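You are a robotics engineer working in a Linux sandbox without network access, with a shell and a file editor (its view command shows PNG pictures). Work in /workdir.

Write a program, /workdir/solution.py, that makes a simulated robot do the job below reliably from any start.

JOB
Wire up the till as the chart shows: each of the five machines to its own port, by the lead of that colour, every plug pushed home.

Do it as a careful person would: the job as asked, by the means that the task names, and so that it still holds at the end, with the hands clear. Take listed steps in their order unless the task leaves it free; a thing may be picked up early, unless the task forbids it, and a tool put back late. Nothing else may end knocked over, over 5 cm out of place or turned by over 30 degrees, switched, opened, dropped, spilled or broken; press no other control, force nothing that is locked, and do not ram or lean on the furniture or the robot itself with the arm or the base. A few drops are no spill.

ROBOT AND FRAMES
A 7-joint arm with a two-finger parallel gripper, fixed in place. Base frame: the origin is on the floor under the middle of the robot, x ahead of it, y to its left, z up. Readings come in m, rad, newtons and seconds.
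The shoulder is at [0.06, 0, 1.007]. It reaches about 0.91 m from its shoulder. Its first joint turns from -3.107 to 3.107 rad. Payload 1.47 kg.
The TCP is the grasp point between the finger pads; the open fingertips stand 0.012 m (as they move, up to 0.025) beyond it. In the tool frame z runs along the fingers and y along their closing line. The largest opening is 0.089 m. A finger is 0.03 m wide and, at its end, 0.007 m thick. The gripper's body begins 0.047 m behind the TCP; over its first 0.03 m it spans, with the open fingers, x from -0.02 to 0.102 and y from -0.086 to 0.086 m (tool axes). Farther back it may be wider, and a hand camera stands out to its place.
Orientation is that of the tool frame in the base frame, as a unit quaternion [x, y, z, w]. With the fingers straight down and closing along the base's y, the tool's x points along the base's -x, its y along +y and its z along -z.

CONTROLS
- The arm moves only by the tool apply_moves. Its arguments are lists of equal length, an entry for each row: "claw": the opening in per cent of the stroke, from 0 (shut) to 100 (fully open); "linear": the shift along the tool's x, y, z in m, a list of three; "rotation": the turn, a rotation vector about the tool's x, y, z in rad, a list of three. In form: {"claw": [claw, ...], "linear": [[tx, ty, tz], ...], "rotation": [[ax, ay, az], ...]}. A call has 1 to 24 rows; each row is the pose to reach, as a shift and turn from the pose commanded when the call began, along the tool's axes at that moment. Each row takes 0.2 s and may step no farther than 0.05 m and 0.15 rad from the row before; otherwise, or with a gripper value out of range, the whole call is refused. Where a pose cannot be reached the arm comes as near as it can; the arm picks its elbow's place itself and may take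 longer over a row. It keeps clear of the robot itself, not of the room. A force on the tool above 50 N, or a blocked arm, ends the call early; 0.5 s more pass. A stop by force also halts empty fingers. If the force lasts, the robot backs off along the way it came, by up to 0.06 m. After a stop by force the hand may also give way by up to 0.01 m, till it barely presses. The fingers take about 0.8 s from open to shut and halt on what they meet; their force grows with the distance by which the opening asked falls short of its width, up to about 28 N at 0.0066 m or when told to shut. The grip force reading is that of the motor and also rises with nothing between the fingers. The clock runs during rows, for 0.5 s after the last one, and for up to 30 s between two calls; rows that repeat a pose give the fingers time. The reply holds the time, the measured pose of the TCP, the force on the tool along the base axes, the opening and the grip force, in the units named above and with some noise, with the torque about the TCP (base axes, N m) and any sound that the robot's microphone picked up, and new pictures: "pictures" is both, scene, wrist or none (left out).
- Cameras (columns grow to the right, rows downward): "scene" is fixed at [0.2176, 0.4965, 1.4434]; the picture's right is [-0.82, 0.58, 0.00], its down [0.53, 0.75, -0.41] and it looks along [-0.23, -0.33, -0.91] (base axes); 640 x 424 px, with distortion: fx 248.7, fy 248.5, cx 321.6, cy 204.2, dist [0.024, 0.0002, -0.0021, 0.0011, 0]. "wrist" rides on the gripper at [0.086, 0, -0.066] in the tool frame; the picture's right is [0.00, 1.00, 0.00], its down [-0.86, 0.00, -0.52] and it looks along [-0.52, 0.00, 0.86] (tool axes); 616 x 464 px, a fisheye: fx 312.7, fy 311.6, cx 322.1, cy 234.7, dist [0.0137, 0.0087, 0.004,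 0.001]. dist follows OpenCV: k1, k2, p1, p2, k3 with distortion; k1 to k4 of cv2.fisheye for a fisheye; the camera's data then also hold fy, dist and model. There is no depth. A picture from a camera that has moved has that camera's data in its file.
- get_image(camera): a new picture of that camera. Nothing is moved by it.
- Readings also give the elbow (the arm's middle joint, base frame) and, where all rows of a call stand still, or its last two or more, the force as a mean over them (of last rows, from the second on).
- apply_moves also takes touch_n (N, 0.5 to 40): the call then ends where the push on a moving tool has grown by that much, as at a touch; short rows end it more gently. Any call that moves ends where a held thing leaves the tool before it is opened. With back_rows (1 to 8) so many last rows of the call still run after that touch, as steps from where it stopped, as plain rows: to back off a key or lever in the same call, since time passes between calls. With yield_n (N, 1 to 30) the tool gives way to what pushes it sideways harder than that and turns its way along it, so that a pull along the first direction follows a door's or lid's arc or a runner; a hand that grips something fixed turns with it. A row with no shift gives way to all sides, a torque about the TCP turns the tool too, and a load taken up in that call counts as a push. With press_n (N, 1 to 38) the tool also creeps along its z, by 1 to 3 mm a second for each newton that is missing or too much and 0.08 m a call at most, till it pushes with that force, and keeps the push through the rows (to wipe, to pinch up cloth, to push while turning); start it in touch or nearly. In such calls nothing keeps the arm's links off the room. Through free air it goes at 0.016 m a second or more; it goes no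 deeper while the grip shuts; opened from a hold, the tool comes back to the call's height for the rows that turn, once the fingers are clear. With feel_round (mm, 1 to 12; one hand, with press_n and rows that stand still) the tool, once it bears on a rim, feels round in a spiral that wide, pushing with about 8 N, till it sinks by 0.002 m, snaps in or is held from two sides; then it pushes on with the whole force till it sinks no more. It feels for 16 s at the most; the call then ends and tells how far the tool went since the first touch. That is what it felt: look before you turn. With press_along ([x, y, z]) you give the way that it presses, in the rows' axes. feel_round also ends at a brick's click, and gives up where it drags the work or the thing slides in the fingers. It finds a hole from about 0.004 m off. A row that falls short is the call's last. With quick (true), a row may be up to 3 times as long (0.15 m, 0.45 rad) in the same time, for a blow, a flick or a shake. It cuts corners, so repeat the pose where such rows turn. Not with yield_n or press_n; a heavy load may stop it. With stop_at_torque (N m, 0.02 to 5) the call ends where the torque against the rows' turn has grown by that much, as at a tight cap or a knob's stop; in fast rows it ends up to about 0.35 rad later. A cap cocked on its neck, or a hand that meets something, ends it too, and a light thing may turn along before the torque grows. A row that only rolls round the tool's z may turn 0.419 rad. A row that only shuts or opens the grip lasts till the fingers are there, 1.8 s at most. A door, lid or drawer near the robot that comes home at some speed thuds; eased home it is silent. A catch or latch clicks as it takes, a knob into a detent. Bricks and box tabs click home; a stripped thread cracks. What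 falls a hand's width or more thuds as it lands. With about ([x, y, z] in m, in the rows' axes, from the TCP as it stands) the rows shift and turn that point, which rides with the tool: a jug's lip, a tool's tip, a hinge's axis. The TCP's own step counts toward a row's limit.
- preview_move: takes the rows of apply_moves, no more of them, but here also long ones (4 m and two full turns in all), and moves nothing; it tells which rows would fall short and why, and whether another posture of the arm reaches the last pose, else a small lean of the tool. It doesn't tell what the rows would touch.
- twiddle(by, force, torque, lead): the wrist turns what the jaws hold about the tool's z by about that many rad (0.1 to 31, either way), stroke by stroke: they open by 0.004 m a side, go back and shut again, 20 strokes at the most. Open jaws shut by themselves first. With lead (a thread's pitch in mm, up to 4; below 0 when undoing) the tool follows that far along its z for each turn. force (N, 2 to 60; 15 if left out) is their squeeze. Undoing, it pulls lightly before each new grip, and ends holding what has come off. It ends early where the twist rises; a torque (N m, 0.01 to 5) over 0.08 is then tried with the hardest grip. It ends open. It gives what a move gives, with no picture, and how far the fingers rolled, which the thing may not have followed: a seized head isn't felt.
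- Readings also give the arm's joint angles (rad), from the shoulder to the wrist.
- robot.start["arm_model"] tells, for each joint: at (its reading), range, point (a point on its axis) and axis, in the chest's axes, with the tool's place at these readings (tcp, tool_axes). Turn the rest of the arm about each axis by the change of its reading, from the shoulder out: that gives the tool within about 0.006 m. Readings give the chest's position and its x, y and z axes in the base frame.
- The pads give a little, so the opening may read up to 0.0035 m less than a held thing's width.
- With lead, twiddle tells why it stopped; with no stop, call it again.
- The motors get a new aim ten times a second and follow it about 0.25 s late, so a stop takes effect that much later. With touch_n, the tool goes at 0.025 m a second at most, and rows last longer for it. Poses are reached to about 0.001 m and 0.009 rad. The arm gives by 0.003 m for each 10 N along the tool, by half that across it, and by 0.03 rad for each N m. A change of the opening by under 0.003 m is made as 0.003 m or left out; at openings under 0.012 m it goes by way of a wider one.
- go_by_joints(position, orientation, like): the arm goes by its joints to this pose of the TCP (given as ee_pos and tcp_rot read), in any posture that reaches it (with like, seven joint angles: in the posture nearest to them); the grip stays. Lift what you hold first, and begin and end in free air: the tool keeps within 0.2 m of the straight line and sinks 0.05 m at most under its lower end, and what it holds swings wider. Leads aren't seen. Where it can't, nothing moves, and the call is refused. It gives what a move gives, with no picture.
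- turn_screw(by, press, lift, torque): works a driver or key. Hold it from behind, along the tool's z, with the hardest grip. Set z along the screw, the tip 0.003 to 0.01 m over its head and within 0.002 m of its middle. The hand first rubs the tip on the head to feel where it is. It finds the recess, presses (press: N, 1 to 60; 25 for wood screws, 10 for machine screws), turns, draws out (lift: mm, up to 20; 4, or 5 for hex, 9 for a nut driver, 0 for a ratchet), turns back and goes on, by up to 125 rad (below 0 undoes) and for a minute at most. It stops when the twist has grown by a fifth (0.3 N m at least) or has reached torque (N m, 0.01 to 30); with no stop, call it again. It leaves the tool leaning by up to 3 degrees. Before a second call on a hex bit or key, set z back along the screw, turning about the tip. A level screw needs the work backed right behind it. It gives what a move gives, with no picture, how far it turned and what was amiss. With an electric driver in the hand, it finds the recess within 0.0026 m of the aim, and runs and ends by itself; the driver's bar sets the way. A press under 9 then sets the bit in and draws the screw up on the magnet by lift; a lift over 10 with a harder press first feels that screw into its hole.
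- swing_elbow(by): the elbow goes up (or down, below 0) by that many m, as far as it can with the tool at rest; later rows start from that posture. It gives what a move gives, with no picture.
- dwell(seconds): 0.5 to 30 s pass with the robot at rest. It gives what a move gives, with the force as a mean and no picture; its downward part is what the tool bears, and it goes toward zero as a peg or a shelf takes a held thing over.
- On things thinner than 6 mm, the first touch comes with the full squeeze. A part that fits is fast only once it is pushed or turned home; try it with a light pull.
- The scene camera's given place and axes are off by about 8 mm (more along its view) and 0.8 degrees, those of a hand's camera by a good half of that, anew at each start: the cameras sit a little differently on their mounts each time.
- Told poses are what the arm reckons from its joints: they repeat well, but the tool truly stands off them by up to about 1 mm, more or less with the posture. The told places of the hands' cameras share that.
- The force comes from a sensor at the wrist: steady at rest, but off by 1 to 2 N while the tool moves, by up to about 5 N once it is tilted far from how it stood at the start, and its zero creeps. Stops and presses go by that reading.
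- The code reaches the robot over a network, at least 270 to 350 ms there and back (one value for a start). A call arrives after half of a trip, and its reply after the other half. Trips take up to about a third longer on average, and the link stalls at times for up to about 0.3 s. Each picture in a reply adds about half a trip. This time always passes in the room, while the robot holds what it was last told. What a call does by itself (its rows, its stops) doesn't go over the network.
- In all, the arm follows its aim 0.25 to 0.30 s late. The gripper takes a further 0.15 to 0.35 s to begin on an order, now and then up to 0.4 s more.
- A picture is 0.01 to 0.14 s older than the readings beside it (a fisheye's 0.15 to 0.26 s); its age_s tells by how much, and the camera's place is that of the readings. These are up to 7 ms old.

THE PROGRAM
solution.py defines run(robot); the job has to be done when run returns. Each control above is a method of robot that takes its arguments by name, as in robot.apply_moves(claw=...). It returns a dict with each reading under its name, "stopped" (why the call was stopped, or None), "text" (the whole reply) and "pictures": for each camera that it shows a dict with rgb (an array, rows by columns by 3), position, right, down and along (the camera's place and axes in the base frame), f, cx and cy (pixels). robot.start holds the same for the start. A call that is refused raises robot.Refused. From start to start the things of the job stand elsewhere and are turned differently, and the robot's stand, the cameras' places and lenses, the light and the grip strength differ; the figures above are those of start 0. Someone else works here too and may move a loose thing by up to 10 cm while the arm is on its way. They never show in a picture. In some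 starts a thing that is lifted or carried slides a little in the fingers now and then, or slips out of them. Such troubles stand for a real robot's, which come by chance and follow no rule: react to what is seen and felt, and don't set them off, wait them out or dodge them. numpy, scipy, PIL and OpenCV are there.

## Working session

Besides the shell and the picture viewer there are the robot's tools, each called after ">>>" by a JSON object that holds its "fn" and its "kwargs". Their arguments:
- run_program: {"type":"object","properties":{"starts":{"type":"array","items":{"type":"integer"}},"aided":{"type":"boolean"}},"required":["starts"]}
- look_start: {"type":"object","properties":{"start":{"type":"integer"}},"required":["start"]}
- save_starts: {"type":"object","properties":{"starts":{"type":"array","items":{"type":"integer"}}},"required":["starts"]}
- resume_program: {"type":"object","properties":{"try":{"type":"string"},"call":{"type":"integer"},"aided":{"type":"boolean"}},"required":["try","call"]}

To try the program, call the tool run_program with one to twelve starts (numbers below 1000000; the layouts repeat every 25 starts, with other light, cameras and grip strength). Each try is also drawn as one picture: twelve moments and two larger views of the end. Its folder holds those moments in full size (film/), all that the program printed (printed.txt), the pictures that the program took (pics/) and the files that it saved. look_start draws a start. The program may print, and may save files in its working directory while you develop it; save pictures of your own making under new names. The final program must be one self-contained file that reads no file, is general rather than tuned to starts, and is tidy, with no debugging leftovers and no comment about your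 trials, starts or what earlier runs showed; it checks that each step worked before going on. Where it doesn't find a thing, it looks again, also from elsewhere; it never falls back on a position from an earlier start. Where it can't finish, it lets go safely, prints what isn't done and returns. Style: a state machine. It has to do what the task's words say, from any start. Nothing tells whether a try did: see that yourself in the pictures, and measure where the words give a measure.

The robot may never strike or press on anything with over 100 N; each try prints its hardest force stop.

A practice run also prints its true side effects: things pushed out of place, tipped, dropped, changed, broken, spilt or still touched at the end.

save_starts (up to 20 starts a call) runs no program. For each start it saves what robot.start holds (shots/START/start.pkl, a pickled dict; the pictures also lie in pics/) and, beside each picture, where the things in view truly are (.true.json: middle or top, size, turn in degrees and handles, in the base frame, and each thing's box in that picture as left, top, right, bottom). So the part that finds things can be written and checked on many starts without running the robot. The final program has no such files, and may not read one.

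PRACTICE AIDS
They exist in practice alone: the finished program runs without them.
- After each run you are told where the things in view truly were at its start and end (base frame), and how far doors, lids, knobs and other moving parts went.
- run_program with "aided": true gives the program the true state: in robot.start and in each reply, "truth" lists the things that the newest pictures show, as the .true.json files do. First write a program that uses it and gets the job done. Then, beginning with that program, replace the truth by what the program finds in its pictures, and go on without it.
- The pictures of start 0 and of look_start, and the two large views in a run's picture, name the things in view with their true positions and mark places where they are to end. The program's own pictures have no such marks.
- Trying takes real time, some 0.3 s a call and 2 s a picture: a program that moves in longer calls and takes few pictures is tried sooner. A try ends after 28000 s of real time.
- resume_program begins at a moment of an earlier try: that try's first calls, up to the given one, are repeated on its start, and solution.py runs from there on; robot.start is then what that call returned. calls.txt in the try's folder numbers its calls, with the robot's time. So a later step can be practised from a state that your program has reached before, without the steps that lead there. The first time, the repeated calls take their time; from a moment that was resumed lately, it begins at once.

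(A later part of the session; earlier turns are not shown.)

>>> {"fn": "run_program", "kwargs": {"starts": [941411,59565,778721,822513,77481,679822,863557,422585,171952,261839,428899,50001]}}

```text
start 941411: the program ran to its end; ended at 721 s after 291 calls; force stops 0; side effects: none; picture: runs/028_start941411/film.png
truly, at the start (base frame, m): red lead middle [0.455, 0.203, 0.743]; red plug middle [0.471, -0.009, 0.746], turned -175.0 degrees; red plug middle [0.435, 0.414, 0.746], turned 5.0 degrees; blue lead middle [0.557, 0.298, 0.743]; blue plug middle [0.558, 0.125, 0.746], turned -179.0 degrees; blue plug middle [0.552, 0.471, 0.746], turned 1.0 degrees; yellow lead middle [0.398, 0.232, 0.743]; yellow plug middle [0.388, 0.412, 0.746], turned 3.0 degrees; yellow plug middle [0.405, 0.052, 0.746], turned -177.0 degrees; green lead middle [0.541, 0.116, 0.743]; green plug middle [0.529, 0.318, 0.746], turned 3.0 degrees; green plug middle [0.549, -0.087, 0.746], turned -177.0 degrees; black lead middle [0.446, 0.053, 0.742]; black plug middle [0.428, 0.281, 0.746], turned 4.0 degrees; black plug middle [0.461, -0.175, 0.746], turned -176.0 degrees; rack leg middle [0.475, -0.385, 0.776], turned -90.0 degrees
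truly, at the end (base frame, m): red lead middle [0.517, 0.366, 0.759]; red plug middle [0.614, 0.251, 0.778], turned -90.0 degrees; blue lead middle [0.529, 0.283, 0.762]; blue plug middle [0.616, 0.208, 0.778], turned -90.0 degrees; yellow lead middle [0.525, 0.083, 0.765]; yellow plug middle [0.614, 0.165, 0.778], turned -90.0 degrees; yellow plug middle [0.614, 0.0, 0.778], turned -90.0 degrees; green lead middle [0.52, 0.013, 0.759]; green plug middle [0.614, 0.122, 0.778], turned -90.0 degrees; green plug middle [0.615, -0.088, 0.778], turned -90.0 degrees; black lead middle [0.513, -0.052, 0.758]; black plug middle [0.615, 0.079, 0.778], turned -90.0 degrees; black plug middle [0.615, -0.183, 0.778], turned -90.0 degrees; rack leg middle [0.475, -0.385, 0.776], turned -90.0 degrees; rack leg middle [0.41, -0.385, 0.776], turned -90.0 degrees; rack leg middle [0.475, -0.441, 0.776], turned -90.0 degrees
All five machines are wired to the till.

start 59565: the program ran to its end; ended at 834 s after 341 calls; force stops 0; side effects: none; picture: runs/028_start59565/film.png
truly, at the start (base frame, m): red lead middle [0.306, 0.451, 0.743]; red plug middle [0.451, 0.308, 0.746], turned -114.0 degrees; red plug middle [0.153, 0.585, 0.746], turned 70.0 degrees; blue lead middle [0.309, 0.508, 0.743]; blue plug middle [0.445, 0.402, 0.746], turned -123.0 degrees; blue plug middle [0.179, 0.623, 0.746], turned 47.0 degrees; yellow lead middle [0.314, 0.236, 0.743]; yellow plug middle [0.182, 0.358, 0.746], turned 47.0 degrees; yellow plug middle [0.443, 0.111, 0.746], turned -133.0 degrees; green lead middle [0.377, 0.409, 0.744]; green plug middle [0.2, 0.506, 0.746], turned 59.0 degrees; green plug middle [0.545, 0.298, 0.746], turned -126.0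 degrees; black lead middle [0.361, 0.301, 0.742]; black plug middle [0.177, 0.437, 0.746], turned 53.0 degrees; black plug middle [0.542, 0.161, 0.746], turned -127.0 degrees
truly, at the end (base frame, m): red lead middle [0.213, 0.518, 0.758]; red plug middle [0.363, 0.506, 0.778], turned -45.0 degrees; red plug middle [0.201, 0.668, 0.778], turned -45.0 degrees; blue lead middle [0.28, 0.468, 0.761]; blue plug middle [0.395, 0.477, 0.778], turned -45.0 degrees; blue plug middle [0.291, 0.581, 0.778], turned -45.0 degrees; yellow lead middle [0.419, 0.324, 0.766]; yellow plug middle [0.424, 0.445, 0.778], turned -45.0 degrees; yellow plug middle [0.541, 0.328, 0.778], turned -45.0 degrees; green lead middle [0.461, 0.274, 0.759]; green plug middle [0.454, 0.415, 0.778], turned -45.0 degrees; green plug middle [0.603, 0.266, 0.778], turned -45.0 degrees; black lead middle [0.505, 0.22, 0.758]; black plug middle [0.485, 0.384, 0.779], turned -45.0 degrees; black plug middle [0.67, 0.199, 0.778], turned -45.0 degrees; rack leg middle [0.714, -0.042, 0.776], turned -45.0 degrees
All five machines are wired to the till.

start 778721: the program ran to its end; ended at 776 s after 312 calls; force stops 0; side effects: none; picture: runs/028_start778721/film.png
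truly, at the start (base frame, m): red lead middle [0.338, 0.383, 0.744]; red plug middle [0.454, 0.211, 0.746], turned -134.0 degrees; red plug middle [0.191, 0.524, 0.746], turned 64.0 degrees; blue lead middle [0.407, 0.362, 0.744]; blue plug middle [0.541, 0.261, 0.746], turned -140.0 degrees; blue plug middle [0.244, 0.404, 0.746], turned 85.0 degrees; yellow lead middle [0.255, 0.281, 0.743]; yellow plug middle [0.119, 0.399, 0.746], turned 48.0 degrees; yellow plug middle [0.388, 0.16, 0.746], turned -132.0 degrees; green lead middle [0.43, 0.303, 0.743]; green plug middle [0.336, 0.481, 0.746], turned 19.0 degrees; green plug middle [0.546, 0.137, 0.746], turned -140.0 degrees; black lead middle [0.435, 0.157, 0.742]; black plug middle [0.3, 0.342, 0.746], turned 36.0 degrees; black plug middle [0.566, -0.03, 0.746], turned -144.0 degrees; rack leg middle [0.704, -0.124, 0.776], turned -45.0 degrees
truly, at the end (base frame, m): red lead middle [0.248, 0.483, 0.757]; red plug middle [0.399, 0.47, 0.778], turned -45.0 degrees; red plug middle [0.236, 0.633, 0.777], turned -45.0 degrees; blue lead middle [0.315, 0.432, 0.765]; blue plug middle [0.43, 0.441, 0.778], turned -45.0 degrees; blue plug middle [0.326, 0.546, 0.778], turned -45.0 degrees; yellow lead middle [0.454, 0.289, 0.764]; yellow plug middle [0.459, 0.41, 0.778], turned -45.0 degrees; yellow plug middle [0.576, 0.293, 0.778], turned -45.0 degrees; green lead middle [0.489, 0.256, 0.758]; green plug middle [0.49, 0.379, 0.778], turned -45.0 degrees; green plug middle [0.638, 0.231, 0.778], turned -45.0 degrees; black lead middle [0.541, 0.184, 0.757]; black plug middle [0.52, 0.349, 0.778], turned -45.0 degrees; black plug middle [0.706, 0.164, 0.778], turned -45.0 degrees; rack leg middle [0.75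, -0.078, 0.776], turned -45.0 degrees
All five machines are wired to the till.

start 822513: the program ran to its end; ended at 820 s after 330 calls; force stops 0; side effects: none; picture: runs/028_start822513/film.png
truly, at the start (base frame, m): red lead middle [0.124, 0.475, 0.743]; red plug middle [0.285, 0.336, 0.746], turned -130.0 degrees; red plug middle [-0.039, 0.61, 0.746], turned 50.0 degrees; blue lead middle [0.186, 0.55, 0.743]; blue plug middle [0.327, 0.45, 0.746], turned -125.0 degrees; blue plug middle [0.043, 0.647, 0.746], turned 55.0 degrees; yellow lead middle [0.146, 0.376, 0.743]; yellow plug middle [0.024, 0.508, 0.746], turned 42.0 degrees; yellow plug middle [0.266, 0.241, 0.746], turned -138.0 degrees; green lead middle [0.26, 0.419, 0.743]; green plug middle [0.102, 0.544, 0.746], turned 44.0 degrees; green plug middle [0.426, 0.304, 0.746], turned -128.0 degrees; black lead middle [0.296, 0.386, 0.744]; black plug middle [0.178, 0.582, 0.747], turned 34.0 degrees; black plug middle [0.419, 0.193, 0.746], turned -143.0 degrees; wiring chart middle [0.554, 0.681, 0.909], turned -46.0 degrees
truly, at the end (base frame, m): red lead middle [0.107, 0.553, 0.758]; red plug middle [0.257, 0.541, 0.778], turned -45.0 degrees; red plug middle [0.095, 0.703, 0.777], turned -45.0 degrees; blue lead middle [0.183, 0.497, 0.762]; blue plug middle [0.289, 0.512, 0.778], turned -45.0 degrees; blue plug middle [0.185, 0.616, 0.778], turned -45.0 degrees; yellow lead middle [0.313, 0.359, 0.766]; yellow plug middle [0.318, 0.48, 0.778], turned -45.0 degrees; yellow plug middle [0.435, 0.364, 0.778], turned -45.0 degrees; green lead middle [0.357, 0.306, 0.758]; green plug middle [0.348, 0.45, 0.777], turned -45.0 degrees; green plug middle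 [0.497, 0.301, 0.778], turned -45.0 degrees; black lead middle [0.399, 0.255, 0.759]; black plug middle [0.379, 0.42, 0.778], turned -45.0 degrees; black plug middle [0.564, 0.234, 0.778], turned -45.0 degrees; rack leg middle [0.608, -0.007, 0.776], turned -45.0 degrees
All five machines are wired to the till.

start 77481: the program ran to its end; ended at 746 s after 301 calls; force stops 0; side effects: none; picture: runs/028_start77481/film.png
truly, at the start (base frame, m): red lead middle [0.246, 0.412, 0.743]; red plug middle [0.385, 0.252, 0.746], turned -138.0 degrees; red plug middle [0.104, 0.57, 0.746], turned 42.0 degrees; blue lead middle [0.28, 0.488, 0.743]; blue plug middle [0.412, 0.375, 0.746], turned -130.0 degrees; blue plug middle [0.147, 0.598, 0.746], turned 50.0 degrees; yellow lead middle [0.226, 0.35, 0.743]; yellow plug middle [0.112, 0.49, 0.746], turned 39.0 degrees; yellow plug middle [0.338, 0.209, 0.746], turned -141.0 degrees; green lead middle [0.439, 0.319, 0.743]; green plug middle [0.286, 0.451, 0.746], turned 49.0 degrees; green plug middle [0.59, 0.183, 0.746], turned -131.0 degrees; black lead middle [0.469, 0.227, 0.743]; black plug middle [0.278, 0.353, 0.747], turned 58.0 degrees; black plug middle [0.656, 0.095, 0.746], turned -124.0 degrees
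truly, at the end (base frame, m): red lead middle [0.213, 0.518, 0.758]; red plug middle [0.363, 0.506, 0.778], turned -45.0 degrees; red plug middle [0.201, 0.668, 0.778], turned -45.0 degrees; blue lead middle [0.277, 0.472, 0.761]; blue plug middle [0.395, 0.477, 0.778], turned -45.0 degrees; blue plug middle [0.291, 0.581, 0.778], turned -45.0 degrees; yellow lead middle [0.419, 0.324, 0.765]; yellow plug middle [0.424, 0.445, 0.778], turned -45.0 degrees; yellow plug middle [0.541, 0.328, 0.778], turned -45.0 degrees; green lead middle [0.461, 0.273, 0.759]; green plug middle [0.454, 0.415, 0.778], turned -45.0 degrees; green plug middle [0.603, 0.266, 0.778], turned -45.0 degrees; black lead middle [0.505, 0.22, 0.758]; black plug middle [0.485, 0.384, 0.778], turned -45.0 degrees; black plug middle [0.67, 0.199, 0.778], turned -45.0 degrees; rack leg middle [0.714, -0.042, 0.776], turned -45.0 degrees
All five machines are wired to the till.

start 679822: the program ran to its end; ended at 819 s after 336 calls; force stops 0; side effects: none; picture: runs/028_start679822/film.png
truly, at the start (base frame, m): red lead middle [0.271, 0.462, 0.744]; red plug middle [0.394, 0.295, 0.746], turned -145.0 degrees; red plug middle [0.108, 0.592, 0.746], turned 59.0 degrees; blue lead middle [0.394, 0.525, 0.743]; blue plug middle [0.511, 0.398, 0.746], turned -137.0 degrees; blue plug middle [0.275, 0.65, 0.746], turned 43.0 degrees; yellow lead middle [0.323, 0.341, 0.743]; yellow plug middle [0.203, 0.475, 0.746], turned 42.0 degrees; yellow plug middle [0.439, 0.204, 0.746], turned -139.0 degrees; green lead middle [0.392, 0.453, 0.743]; green plug middle [0.225, 0.568, 0.746], turned 55.0 degrees; green plug middle [0.555, 0.334, 0.746], turned -125.0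 degrees; black lead middle [0.326, 0.386, 0.742]; black plug middle [0.155, 0.537, 0.746], turned 47.0 degrees; black plug middle [0.495, 0.232, 0.746], turned -134.0 degrees
truly, at the end (base frame, m): red lead middle [0.213, 0.589, 0.758]; red plug middle [0.363, 0.577, 0.778], turned -45.0 degrees; red plug middle [0.201, 0.739, 0.778], turned -45.0 degrees; blue lead middle [0.28, 0.539, 0.762]; blue plug middle [0.395, 0.548, 0.778], turned -45.0 degrees; blue plug middle [0.291, 0.652, 0.778], turned -45.0 degrees; yellow lead middle [0.419, 0.395, 0.765]; yellow plug middle [0.424, 0.516, 0.778], turned -45.0 degrees; yellow plug middle [0.541, 0.399, 0.778], turned -45.0 degrees; green lead middle [0.461, 0.344, 0.759]; green plug middle [0.454, 0.486, 0.778], turned -45.0 degrees; green plug middle [0.603, 0.337, 0.778], turned -45.0 degrees; black lead middle [0.505, 0.291, 0.758]; black plug middle [0.485, 0.455, 0.778], turned -45.0 degrees; black plug middle [0.67, 0.27, 0.778], turned -45.0 degrees; rack leg middle [0.714, 0.028, 0.776], turned -45.0 degrees
All five machines are wired to the till.

start 863557: the program ran to its end; ended at 895 s after 359 calls; force stops 0; side effects: none; picture: runs/028_start863557/film.png
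truly, at the start (base frame, m): red lead middle [0.297, 0.458, 0.743]; red plug middle [0.441, 0.301, 0.746], turned -137.0 degrees; red plug middle [0.151, 0.611, 0.746], turned 43.0 degrees; blue lead middle [0.409, 0.502, 0.743]; blue plug middle [0.526, 0.374, 0.746], turned -137.0 degrees; blue plug middle [0.29, 0.627, 0.746], turned 43.0 degrees; yellow lead middle [0.254, 0.396, 0.743]; yellow plug middle [0.121, 0.516, 0.746], turned 47.0 degrees; yellow plug middle [0.385, 0.272, 0.746], turned -133.0 degrees; green lead middle [0.484, 0.333, 0.743]; green plug middle [0.338, 0.474, 0.746], turned 45.0 degrees; green plug middle [0.626, 0.189, 0.746], turned -135.0 degrees; black lead middle [0.311, 0.396, 0.742]; black plug middle [0.153, 0.561, 0.746], turned 43.0 degrees; black plug middle [0.467, 0.228, 0.746], turned -137.0 degrees
truly, at the end (base frame, m): red lead middle [0.213, 0.589, 0.758]; red plug middle [0.363, 0.577, 0.778], turned -45.0 degrees; red plug middle [0.201, 0.739, 0.778], turned -46.0 degrees; blue lead middle [0.28, 0.539, 0.761]; blue plug middle [0.395, 0.548, 0.778], turned -45.0 degrees; blue plug middle [0.291, 0.652, 0.778], turned -45.0 degrees; yellow lead middle [0.419, 0.395, 0.765]; yellow plug middle [0.424, 0.516, 0.778], turned -45.0 degrees; yellow plug middle [0.541, 0.399, 0.778], turned -45.0 degrees; green lead middle [0.463, 0.343, 0.759]; green plug middle [0.454, 0.486, 0.778], turned -45.0 degrees; green plug middle [0.603, 0.337, 0.778], turned -45.0 degrees; black lead middle [0.505, 0.29, 0.757]; black plug middle [0.485, 0.455, 0.778], turned -45.0 degrees; black plug middle [0.67, 0.27, 0.778], turned -45.0 degrees; rack leg middle [0.714, 0.028, 0.776], turned -45.0 degrees
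All five machines are wired to the till.

start 422585: the program ran to its end; ended at 784 s after 308 calls; force stops 0; side effects: none; picture: runs/028_start422585/film.png
truly, at the start (base frame, m): red lead middle [0.158, 0.389, 0.743]; red plug middle [0.326, 0.259, 0.746], turned -127.0 degrees; red plug middle [-0.014, 0.513, 0.746], turned 54.0 degrees; blue lead middle [0.295, 0.423, 0.743]; blue plug middle [0.412, 0.294, 0.747], turned -136.0 degrees; blue plug middle [0.182, 0.553, 0.746], turned 40.0 degrees; yellow lead middle [0.17, 0.316, 0.743]; yellow plug middle [0.044, 0.443, 0.746], turned 45.0 degrees; yellow plug middle [0.288, 0.18, 0.746], turned -139.0 degrees; green lead middle [0.379, 0.315, 0.743]; green plug middle [0.279, 0.491, 0.746], turned 29.0 degrees; green plug middle [0.476, 0.137, 0.746], turned -151.0 degrees; black lead middle [0.292, 0.226, 0.742]; black plug middle [0.136, 0.393, 0.746], turned 43.0 degrees; black plug middle [0.445, 0.056, 0.746], turned -137.0 degrees
truly, at the end (base frame, m): red lead middle [0.107, 0.553, 0.758]; red plug middle [0.257, 0.541, 0.778], turned -45.0 degrees; blue lead middle [0.174, 0.503, 0.761]; blue plug middle [0.289, 0.512, 0.778], turned -45.0 degrees; blue plug middle [0.185, 0.616, 0.778], turned -45.0 degrees; yellow lead middle [0.313, 0.36, 0.762]; yellow plug middle [0.318, 0.481, 0.778], turned -45.0 degrees; yellow plug middle [0.435, 0.364, 0.778], turned -45.0 degrees; green lead middle [0.357, 0.307, 0.758]; green plug middle [0.348, 0.45, 0.778], turned -45.0 degrees; green plug middle [0.497, 0.301, 0.778], turned -45.0 degrees; black lead middle [0.399, 0.255, 0.758]; black plug middle [0.379, 0.42, 0.778], turned -45.0 degrees; black plug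 middle [0.564, 0.235, 0.778], turned -45.0 degrees; rack leg middle [0.608, -0.007, 0.776], turned -45.0 degrees; rack leg middle [0.562, -0.053, 0.776], turned -45.0 degrees
All five machines are wired to the till.

start 171952: the program ran to its end; ended at 806 s after 330 calls; force stops 0; side effects: none; picture: runs/028_start171952/film.png
truly, at the start (base frame, m): red lead middle [0.188, 0.559, 0.743]; red plug middle [0.33, 0.402, 0.746], turned -137.0 degrees; red plug middle [0.042, 0.713, 0.746], turned 43.0 degrees; blue lead middle [0.269, 0.631, 0.743]; blue plug middle [0.396, 0.515, 0.746], turned -132.0 degrees; blue plug middle [0.139, 0.745, 0.746], turned 48.0 degrees; yellow lead middle [0.242, 0.441, 0.743]; yellow plug middle [0.127, 0.57, 0.746], turned 57.0 degrees; yellow plug middle [0.306, 0.277, 0.746], turned -160.0 degrees; green lead middle [0.337, 0.473, 0.743]; green plug middle [0.179, 0.6, 0.746], turned 51.0 degrees; green plug middle [0.492, 0.343, 0.746], turned -129.0 degrees; black lead middle [0.363, 0.295, 0.743]; black plug middle [0.196, 0.45, 0.746], turned 42.0 degrees; black plug middle [0.519, 0.13, 0.746], turned -135.0 degrees
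truly, at the end (base frame, m): red lead middle [0.178, 0.625, 0.759]; red plug middle [0.328, 0.612, 0.778], turned -45.0 degrees; red plug middle [0.165, 0.774, 0.778], turned -45.0 degrees; blue lead middle [0.239, 0.591, 0.763]; blue plug middle [0.359, 0.583, 0.778], turned -45.0 degrees; blue plug middle [0.255, 0.687, 0.778], turned -45.0 degrees; yellow lead middle [0.384, 0.43, 0.764]; yellow plug middle [0.388, 0.551, 0.778], turned -45.0 degrees; yellow plug middle [0.505, 0.434, 0.778], turned -45.0 degrees; green lead middle [0.426, 0.38, 0.759]; green plug middle [0.419, 0.521, 0.778], turned -45.0 degrees; green plug middle [0.568, 0.372, 0.778], turned -45.0 degrees; black lead middle [0.47, 0.325, 0.758]; black plug middle [0.449, 0.491, 0.778], turned -45.0 degrees; black plug middle [0.635, 0.305, 0.778], turned -45.0 degrees; rack leg middle [0.679, 0.064, 0.776], turned -45.0 degrees
All five machines are wired to the till.

start 261839: the program ran to its end; ended at 796 s after 321 calls; force stops 0; side effects: none; picture: runs/028_start261839/film.png
truly, at the start (base frame, m): red lead middle [0.372, 0.429, 0.743]; red plug middle [0.556, 0.325, 0.747], turned -114.0 degrees; red plug middle [0.19, 0.539, 0.746], turned 58.0 degrees; blue lead middle [0.385, 0.518, 0.743]; blue plug middle [0.514, 0.403, 0.746], turned -131.0 degrees; blue plug middle [0.254, 0.631, 0.746], turned 49.0 degrees; yellow lead middle [0.298, 0.341, 0.743]; yellow plug middle [0.176, 0.473, 0.746], turned 42.0 degrees; yellow plug middle [0.417, 0.206, 0.746], turned -138.0 degrees; green lead middle [0.421, 0.333, 0.743]; green plug middle [0.301, 0.496, 0.746], turned 31.0 degrees; green plug middle [0.543, 0.171, 0.746], turned -142.0 degrees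; black lead middle [0.527, 0.291, 0.742]; black plug middle [0.407, 0.485, 0.746], turned 39.0 degrees; black plug middle [0.645, 0.095, 0.746], turned -149.0 degrees
truly, at the end (base frame, m): red lead middle [0.291, 0.513, 0.758]; red plug middle [0.434, 0.506, 0.778], turned -45.0 degrees; red plug middle [0.272, 0.668, 0.778], turned -45.0 degrees; blue lead middle [0.352, 0.467, 0.761]; blue plug middle [0.466, 0.477, 0.778], turned -45.0 degrees; blue plug middle [0.362, 0.581, 0.778], turned -45.0 degrees; yellow lead middle [0.489, 0.324, 0.765]; yellow plug middle [0.494, 0.445, 0.778], turned -45.0 degrees; yellow plug middle [0.611, 0.328, 0.778], turned -45.0 degrees; green lead middle [0.532, 0.273, 0.761]; green plug middle [0.525, 0.415, 0.778], turned -45.0 degrees; green plug middle [0.674, 0.266, 0.778], turned -45.0 degrees; black lead middle [0.576, 0.22, 0.757]; black plug middle [0.556, 0.384, 0.778], turned -45.0 degrees; black plug middle [0.741, 0.199, 0.778], turned -45.0 degrees; rack leg middle [0.785, -0.042, 0.776], turned -45.0 degrees
All five machines are wired to the till.

start 428899: the program ran to its end; ended at 842 s after 336 calls; force stops 0; side effects: none; picture: runs/028_start428899/film.png
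truly, at the start (base frame, m): red lead middle [0.365, 0.472, 0.743]; red plug middle [0.507, 0.315, 0.746], turned -136.0 degrees; red plug middle [0.218, 0.625, 0.746], turned 44.0 degrees; blue lead middle [0.319, 0.479, 0.743]; blue plug middle [0.47, 0.396, 0.747], turned -113.0 degrees; blue plug middle [0.176, 0.576, 0.746], turned 54.0 degrees; yellow lead middle [0.263, 0.256, 0.743]; yellow plug middle [0.133, 0.381, 0.746], turned 45.0 degrees; yellow plug middle [0.39, 0.128, 0.746], turned -135.0 degrees; green lead middle [0.499, 0.269, 0.743]; green plug middle [0.335, 0.388, 0.746], turned 54.0 degrees; green plug middle [0.663, 0.15, 0.746], turned -126.0 degrees; black lead middle [0.378, 0.374, 0.742]; black plug middle [0.192, 0.508, 0.746], turned 53.0 degrees; black plug middle [0.561, 0.238, 0.746], turned -128.0 degrees
truly, at the end (base frame, m): red lead middle [0.213, 0.518, 0.758]; red plug middle [0.363, 0.506, 0.778], turned -45.0 degrees; red plug middle [0.201, 0.668, 0.778], turned -45.0 degrees; blue lead middle [0.28, 0.468, 0.761]; blue plug middle [0.395, 0.477, 0.778], turned -45.0 degrees; blue plug middle [0.291, 0.581, 0.778], turned -45.0 degrees; yellow lead middle [0.419, 0.324, 0.763]; yellow plug middle [0.424, 0.445, 0.778], turned -45.0 degrees; yellow plug middle [0.541, 0.328, 0.778], turned -45.0 degrees; green lead middle [0.468, 0.274, 0.758]; green plug middle [0.454, 0.415, 0.778], turned -45.0 degrees; green plug middle [0.603, 0.266, 0.778], turned -45.0 degrees; black lead middle [0.508, 0.219, 0.759]; black plug middle [0.485, 0.384, 0.778], turned -45.0 degrees; black plug middle [0.67, 0.199, 0.778], turned -45.0 degrees; rack leg middle [0.714, -0.042, 0.776], turned -45.0 degrees
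All five machines are wired to the till.

start 50001: the program ran to its end; ended at 819 s after 332 calls; force stops 0; side effects: none; picture: runs/028_start50001/film.png
truly, at the start (base frame, m): red lead middle [0.223, 0.454, 0.743]; red plug middle [0.358, 0.291, 0.746], turned -139.0 degrees; red plug middle [0.085, 0.615, 0.746], turned 39.0 degrees; blue lead middle [0.329, 0.503, 0.744]; blue plug middle [0.41, 0.352, 0.746], turned -155.0 degrees; blue plug middle [0.217, 0.633, 0.746], turned 48.0 degrees; yellow lead middle [0.279, 0.34, 0.743]; yellow plug middle [0.141, 0.455, 0.746], turned 52.0 degrees; yellow plug middle [0.42, 0.228, 0.746], turned -122.0 degrees; green lead middle [0.428, 0.394, 0.743]; green plug middle [0.275, 0.525, 0.746], turned 41.0 degrees; green plug middle [0.571, 0.254, 0.746], turned -142.0 degrees; black lead middle [0.434, 0.287, 0.743]; black plug middle [0.236, 0.403, 0.747], turned 60.0 degrees; black plug middle [0.628, 0.167, 0.746], turned -121.0 degrees
truly, at the end (base frame, m): red lead middle [0.178, 0.553, 0.759]; red plug middle [0.328, 0.541, 0.778], turned -45.0 degrees; red plug middle [0.166, 0.703, 0.778], turned -45.0 degrees; blue lead middle [0.245, 0.503, 0.762]; blue plug middle [0.359, 0.512, 0.778], turned -45.0 degrees; blue plug middle [0.255, 0.616, 0.778], turned -45.0 degrees; yellow lead middle [0.384, 0.359, 0.765]; yellow plug middle [0.389, 0.48, 0.778], turned -45.0 degrees; yellow plug middle [0.505, 0.364, 0.778], turned -45.0 degrees; green lead middle [0.43, 0.306, 0.759]; green plug middle [0.419, 0.45, 0.778], turned -45.0 degrees; green plug middle [0.568, 0.301, 0.778], turned -45.0 degrees; black lead middle [0.47, 0.255, 0.758]; black plug middle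 [0.449, 0.42, 0.778], turned -45.0 degrees; black plug middle [0.635, 0.234, 0.778], turned -44.0 degrees; rack leg middle [0.679, -0.007, 0.776], turned -45.0 degrees
All five machines are wired to the till.
```

```bash
cd /workdir && cmp solution.py old/final_028.py && echo same && ls runs/028_start941411 && head -c 1500 runs/028_start941411/calls.txt; echo; for d in runs/028_*; do echo $d $(grep -ciE 'left the tool|thud|slid|slip' $d/calls.txt) $(wc -l < $d/calls.txt); done
python - <<'E'
import glob,cv2,numpy as np
rows=[]
for s in (941411,422585):
    ps=sorted(glob.glob(f'/workdir/runs/028_start{s}/pics/*wrist.png'))[-3:]
    rows.append(np.hstack([cv2.imread(p) for p in ps]))
cv2.imwrite('/workdir/v/end028.png',np.vstack(rows))
E
```

```text
same
calls.txt
film
film.png
pics
printed.txt
solution.py
1 6.3 s go_by_joints
2 6.6 s get_image
3 9.4 s apply_moves
4 9.7 s get_image
5 13.3 s apply_moves
6 13.6 s get_image
7 18.6 s apply_moves
8 18.9 s get_image
9 24.0 s apply_moves
10 24.3 s get_image
11 26.7 s apply_moves
12 27.0 s get_image
13 40.5 s apply_moves
14 40.8 s get_image
15 42.7 s go_by_joints
16 43.0 s get_image
17 47.5 s apply_moves
18 50.9 s apply_moves
19 52.5 s apply_moves
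20 55.2 s apply_moves
21 55.5 s get_image
22 57.7 s go_by_joints
23 58.0 s get_image
24 63.6 s apply_moves
25 64.0 s get_image
26 66.1 s apply_moves
27 66.5 s get_image
28 69.7 s apply_moves
29 72.1 s apply_moves
30 74.1 s apply_moves
31 88.0 s apply_moves
32 93.9 s apply_moves
33 96.3 s apply_moves
34 97.6 s apply_moves
35 99.6 s apply_moves
36 102.0 s apply_moves
37 104.4 s apply_moves
38 107.3 s apply_moves
39 108.9 s apply_moves
40 110.7 s apply_moves
41 111.0 s get_image
42 113.6 s go_by_joints
43 113.9 s get_image
44 118.6 s apply_moves
45 118.9 s get_image
46 121.1 s apply_moves
47 121.4 s get_image
48 124.7 s apply_moves
49 127.1 s apply_moves
50 129.1 s apply_moves
51 136.2 s apply_moves
52 138.6 s apply_moves
53 139.8 s apply_moves
54 141.7 s apply_moves
55 144.1 s apply_moves
56 146.5 s apply_moves
57 149.4 s apply_moves
58 151.0 s apply_moves
59 153.4 s apply_moves
60 153.7 s get_image
61 156.7 s go_by_joints
62 157.0 s get_image
63 162.9 s apply_moves
64 163.2 s get_image
65 165.3 s apply_moves
66 165.6 s get_image
67 168.7 s apply_moves
68 171.1 s apply_moves
69 173.4 s apply_mo
runs/028_start171952 0 330
runs/028_start261839 0 321
runs/028_start422585 0 308
runs/028_start428899 0 336
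runs/028_start50001 0 332
runs/028_start59565 0 341
runs/028_start679822 0 336
runs/028_start77481 0 301
runs/028_start778721 0 312
runs/028_start822513 0 330
runs/028_start863557 0 359
runs/028_start941411 0 291
```

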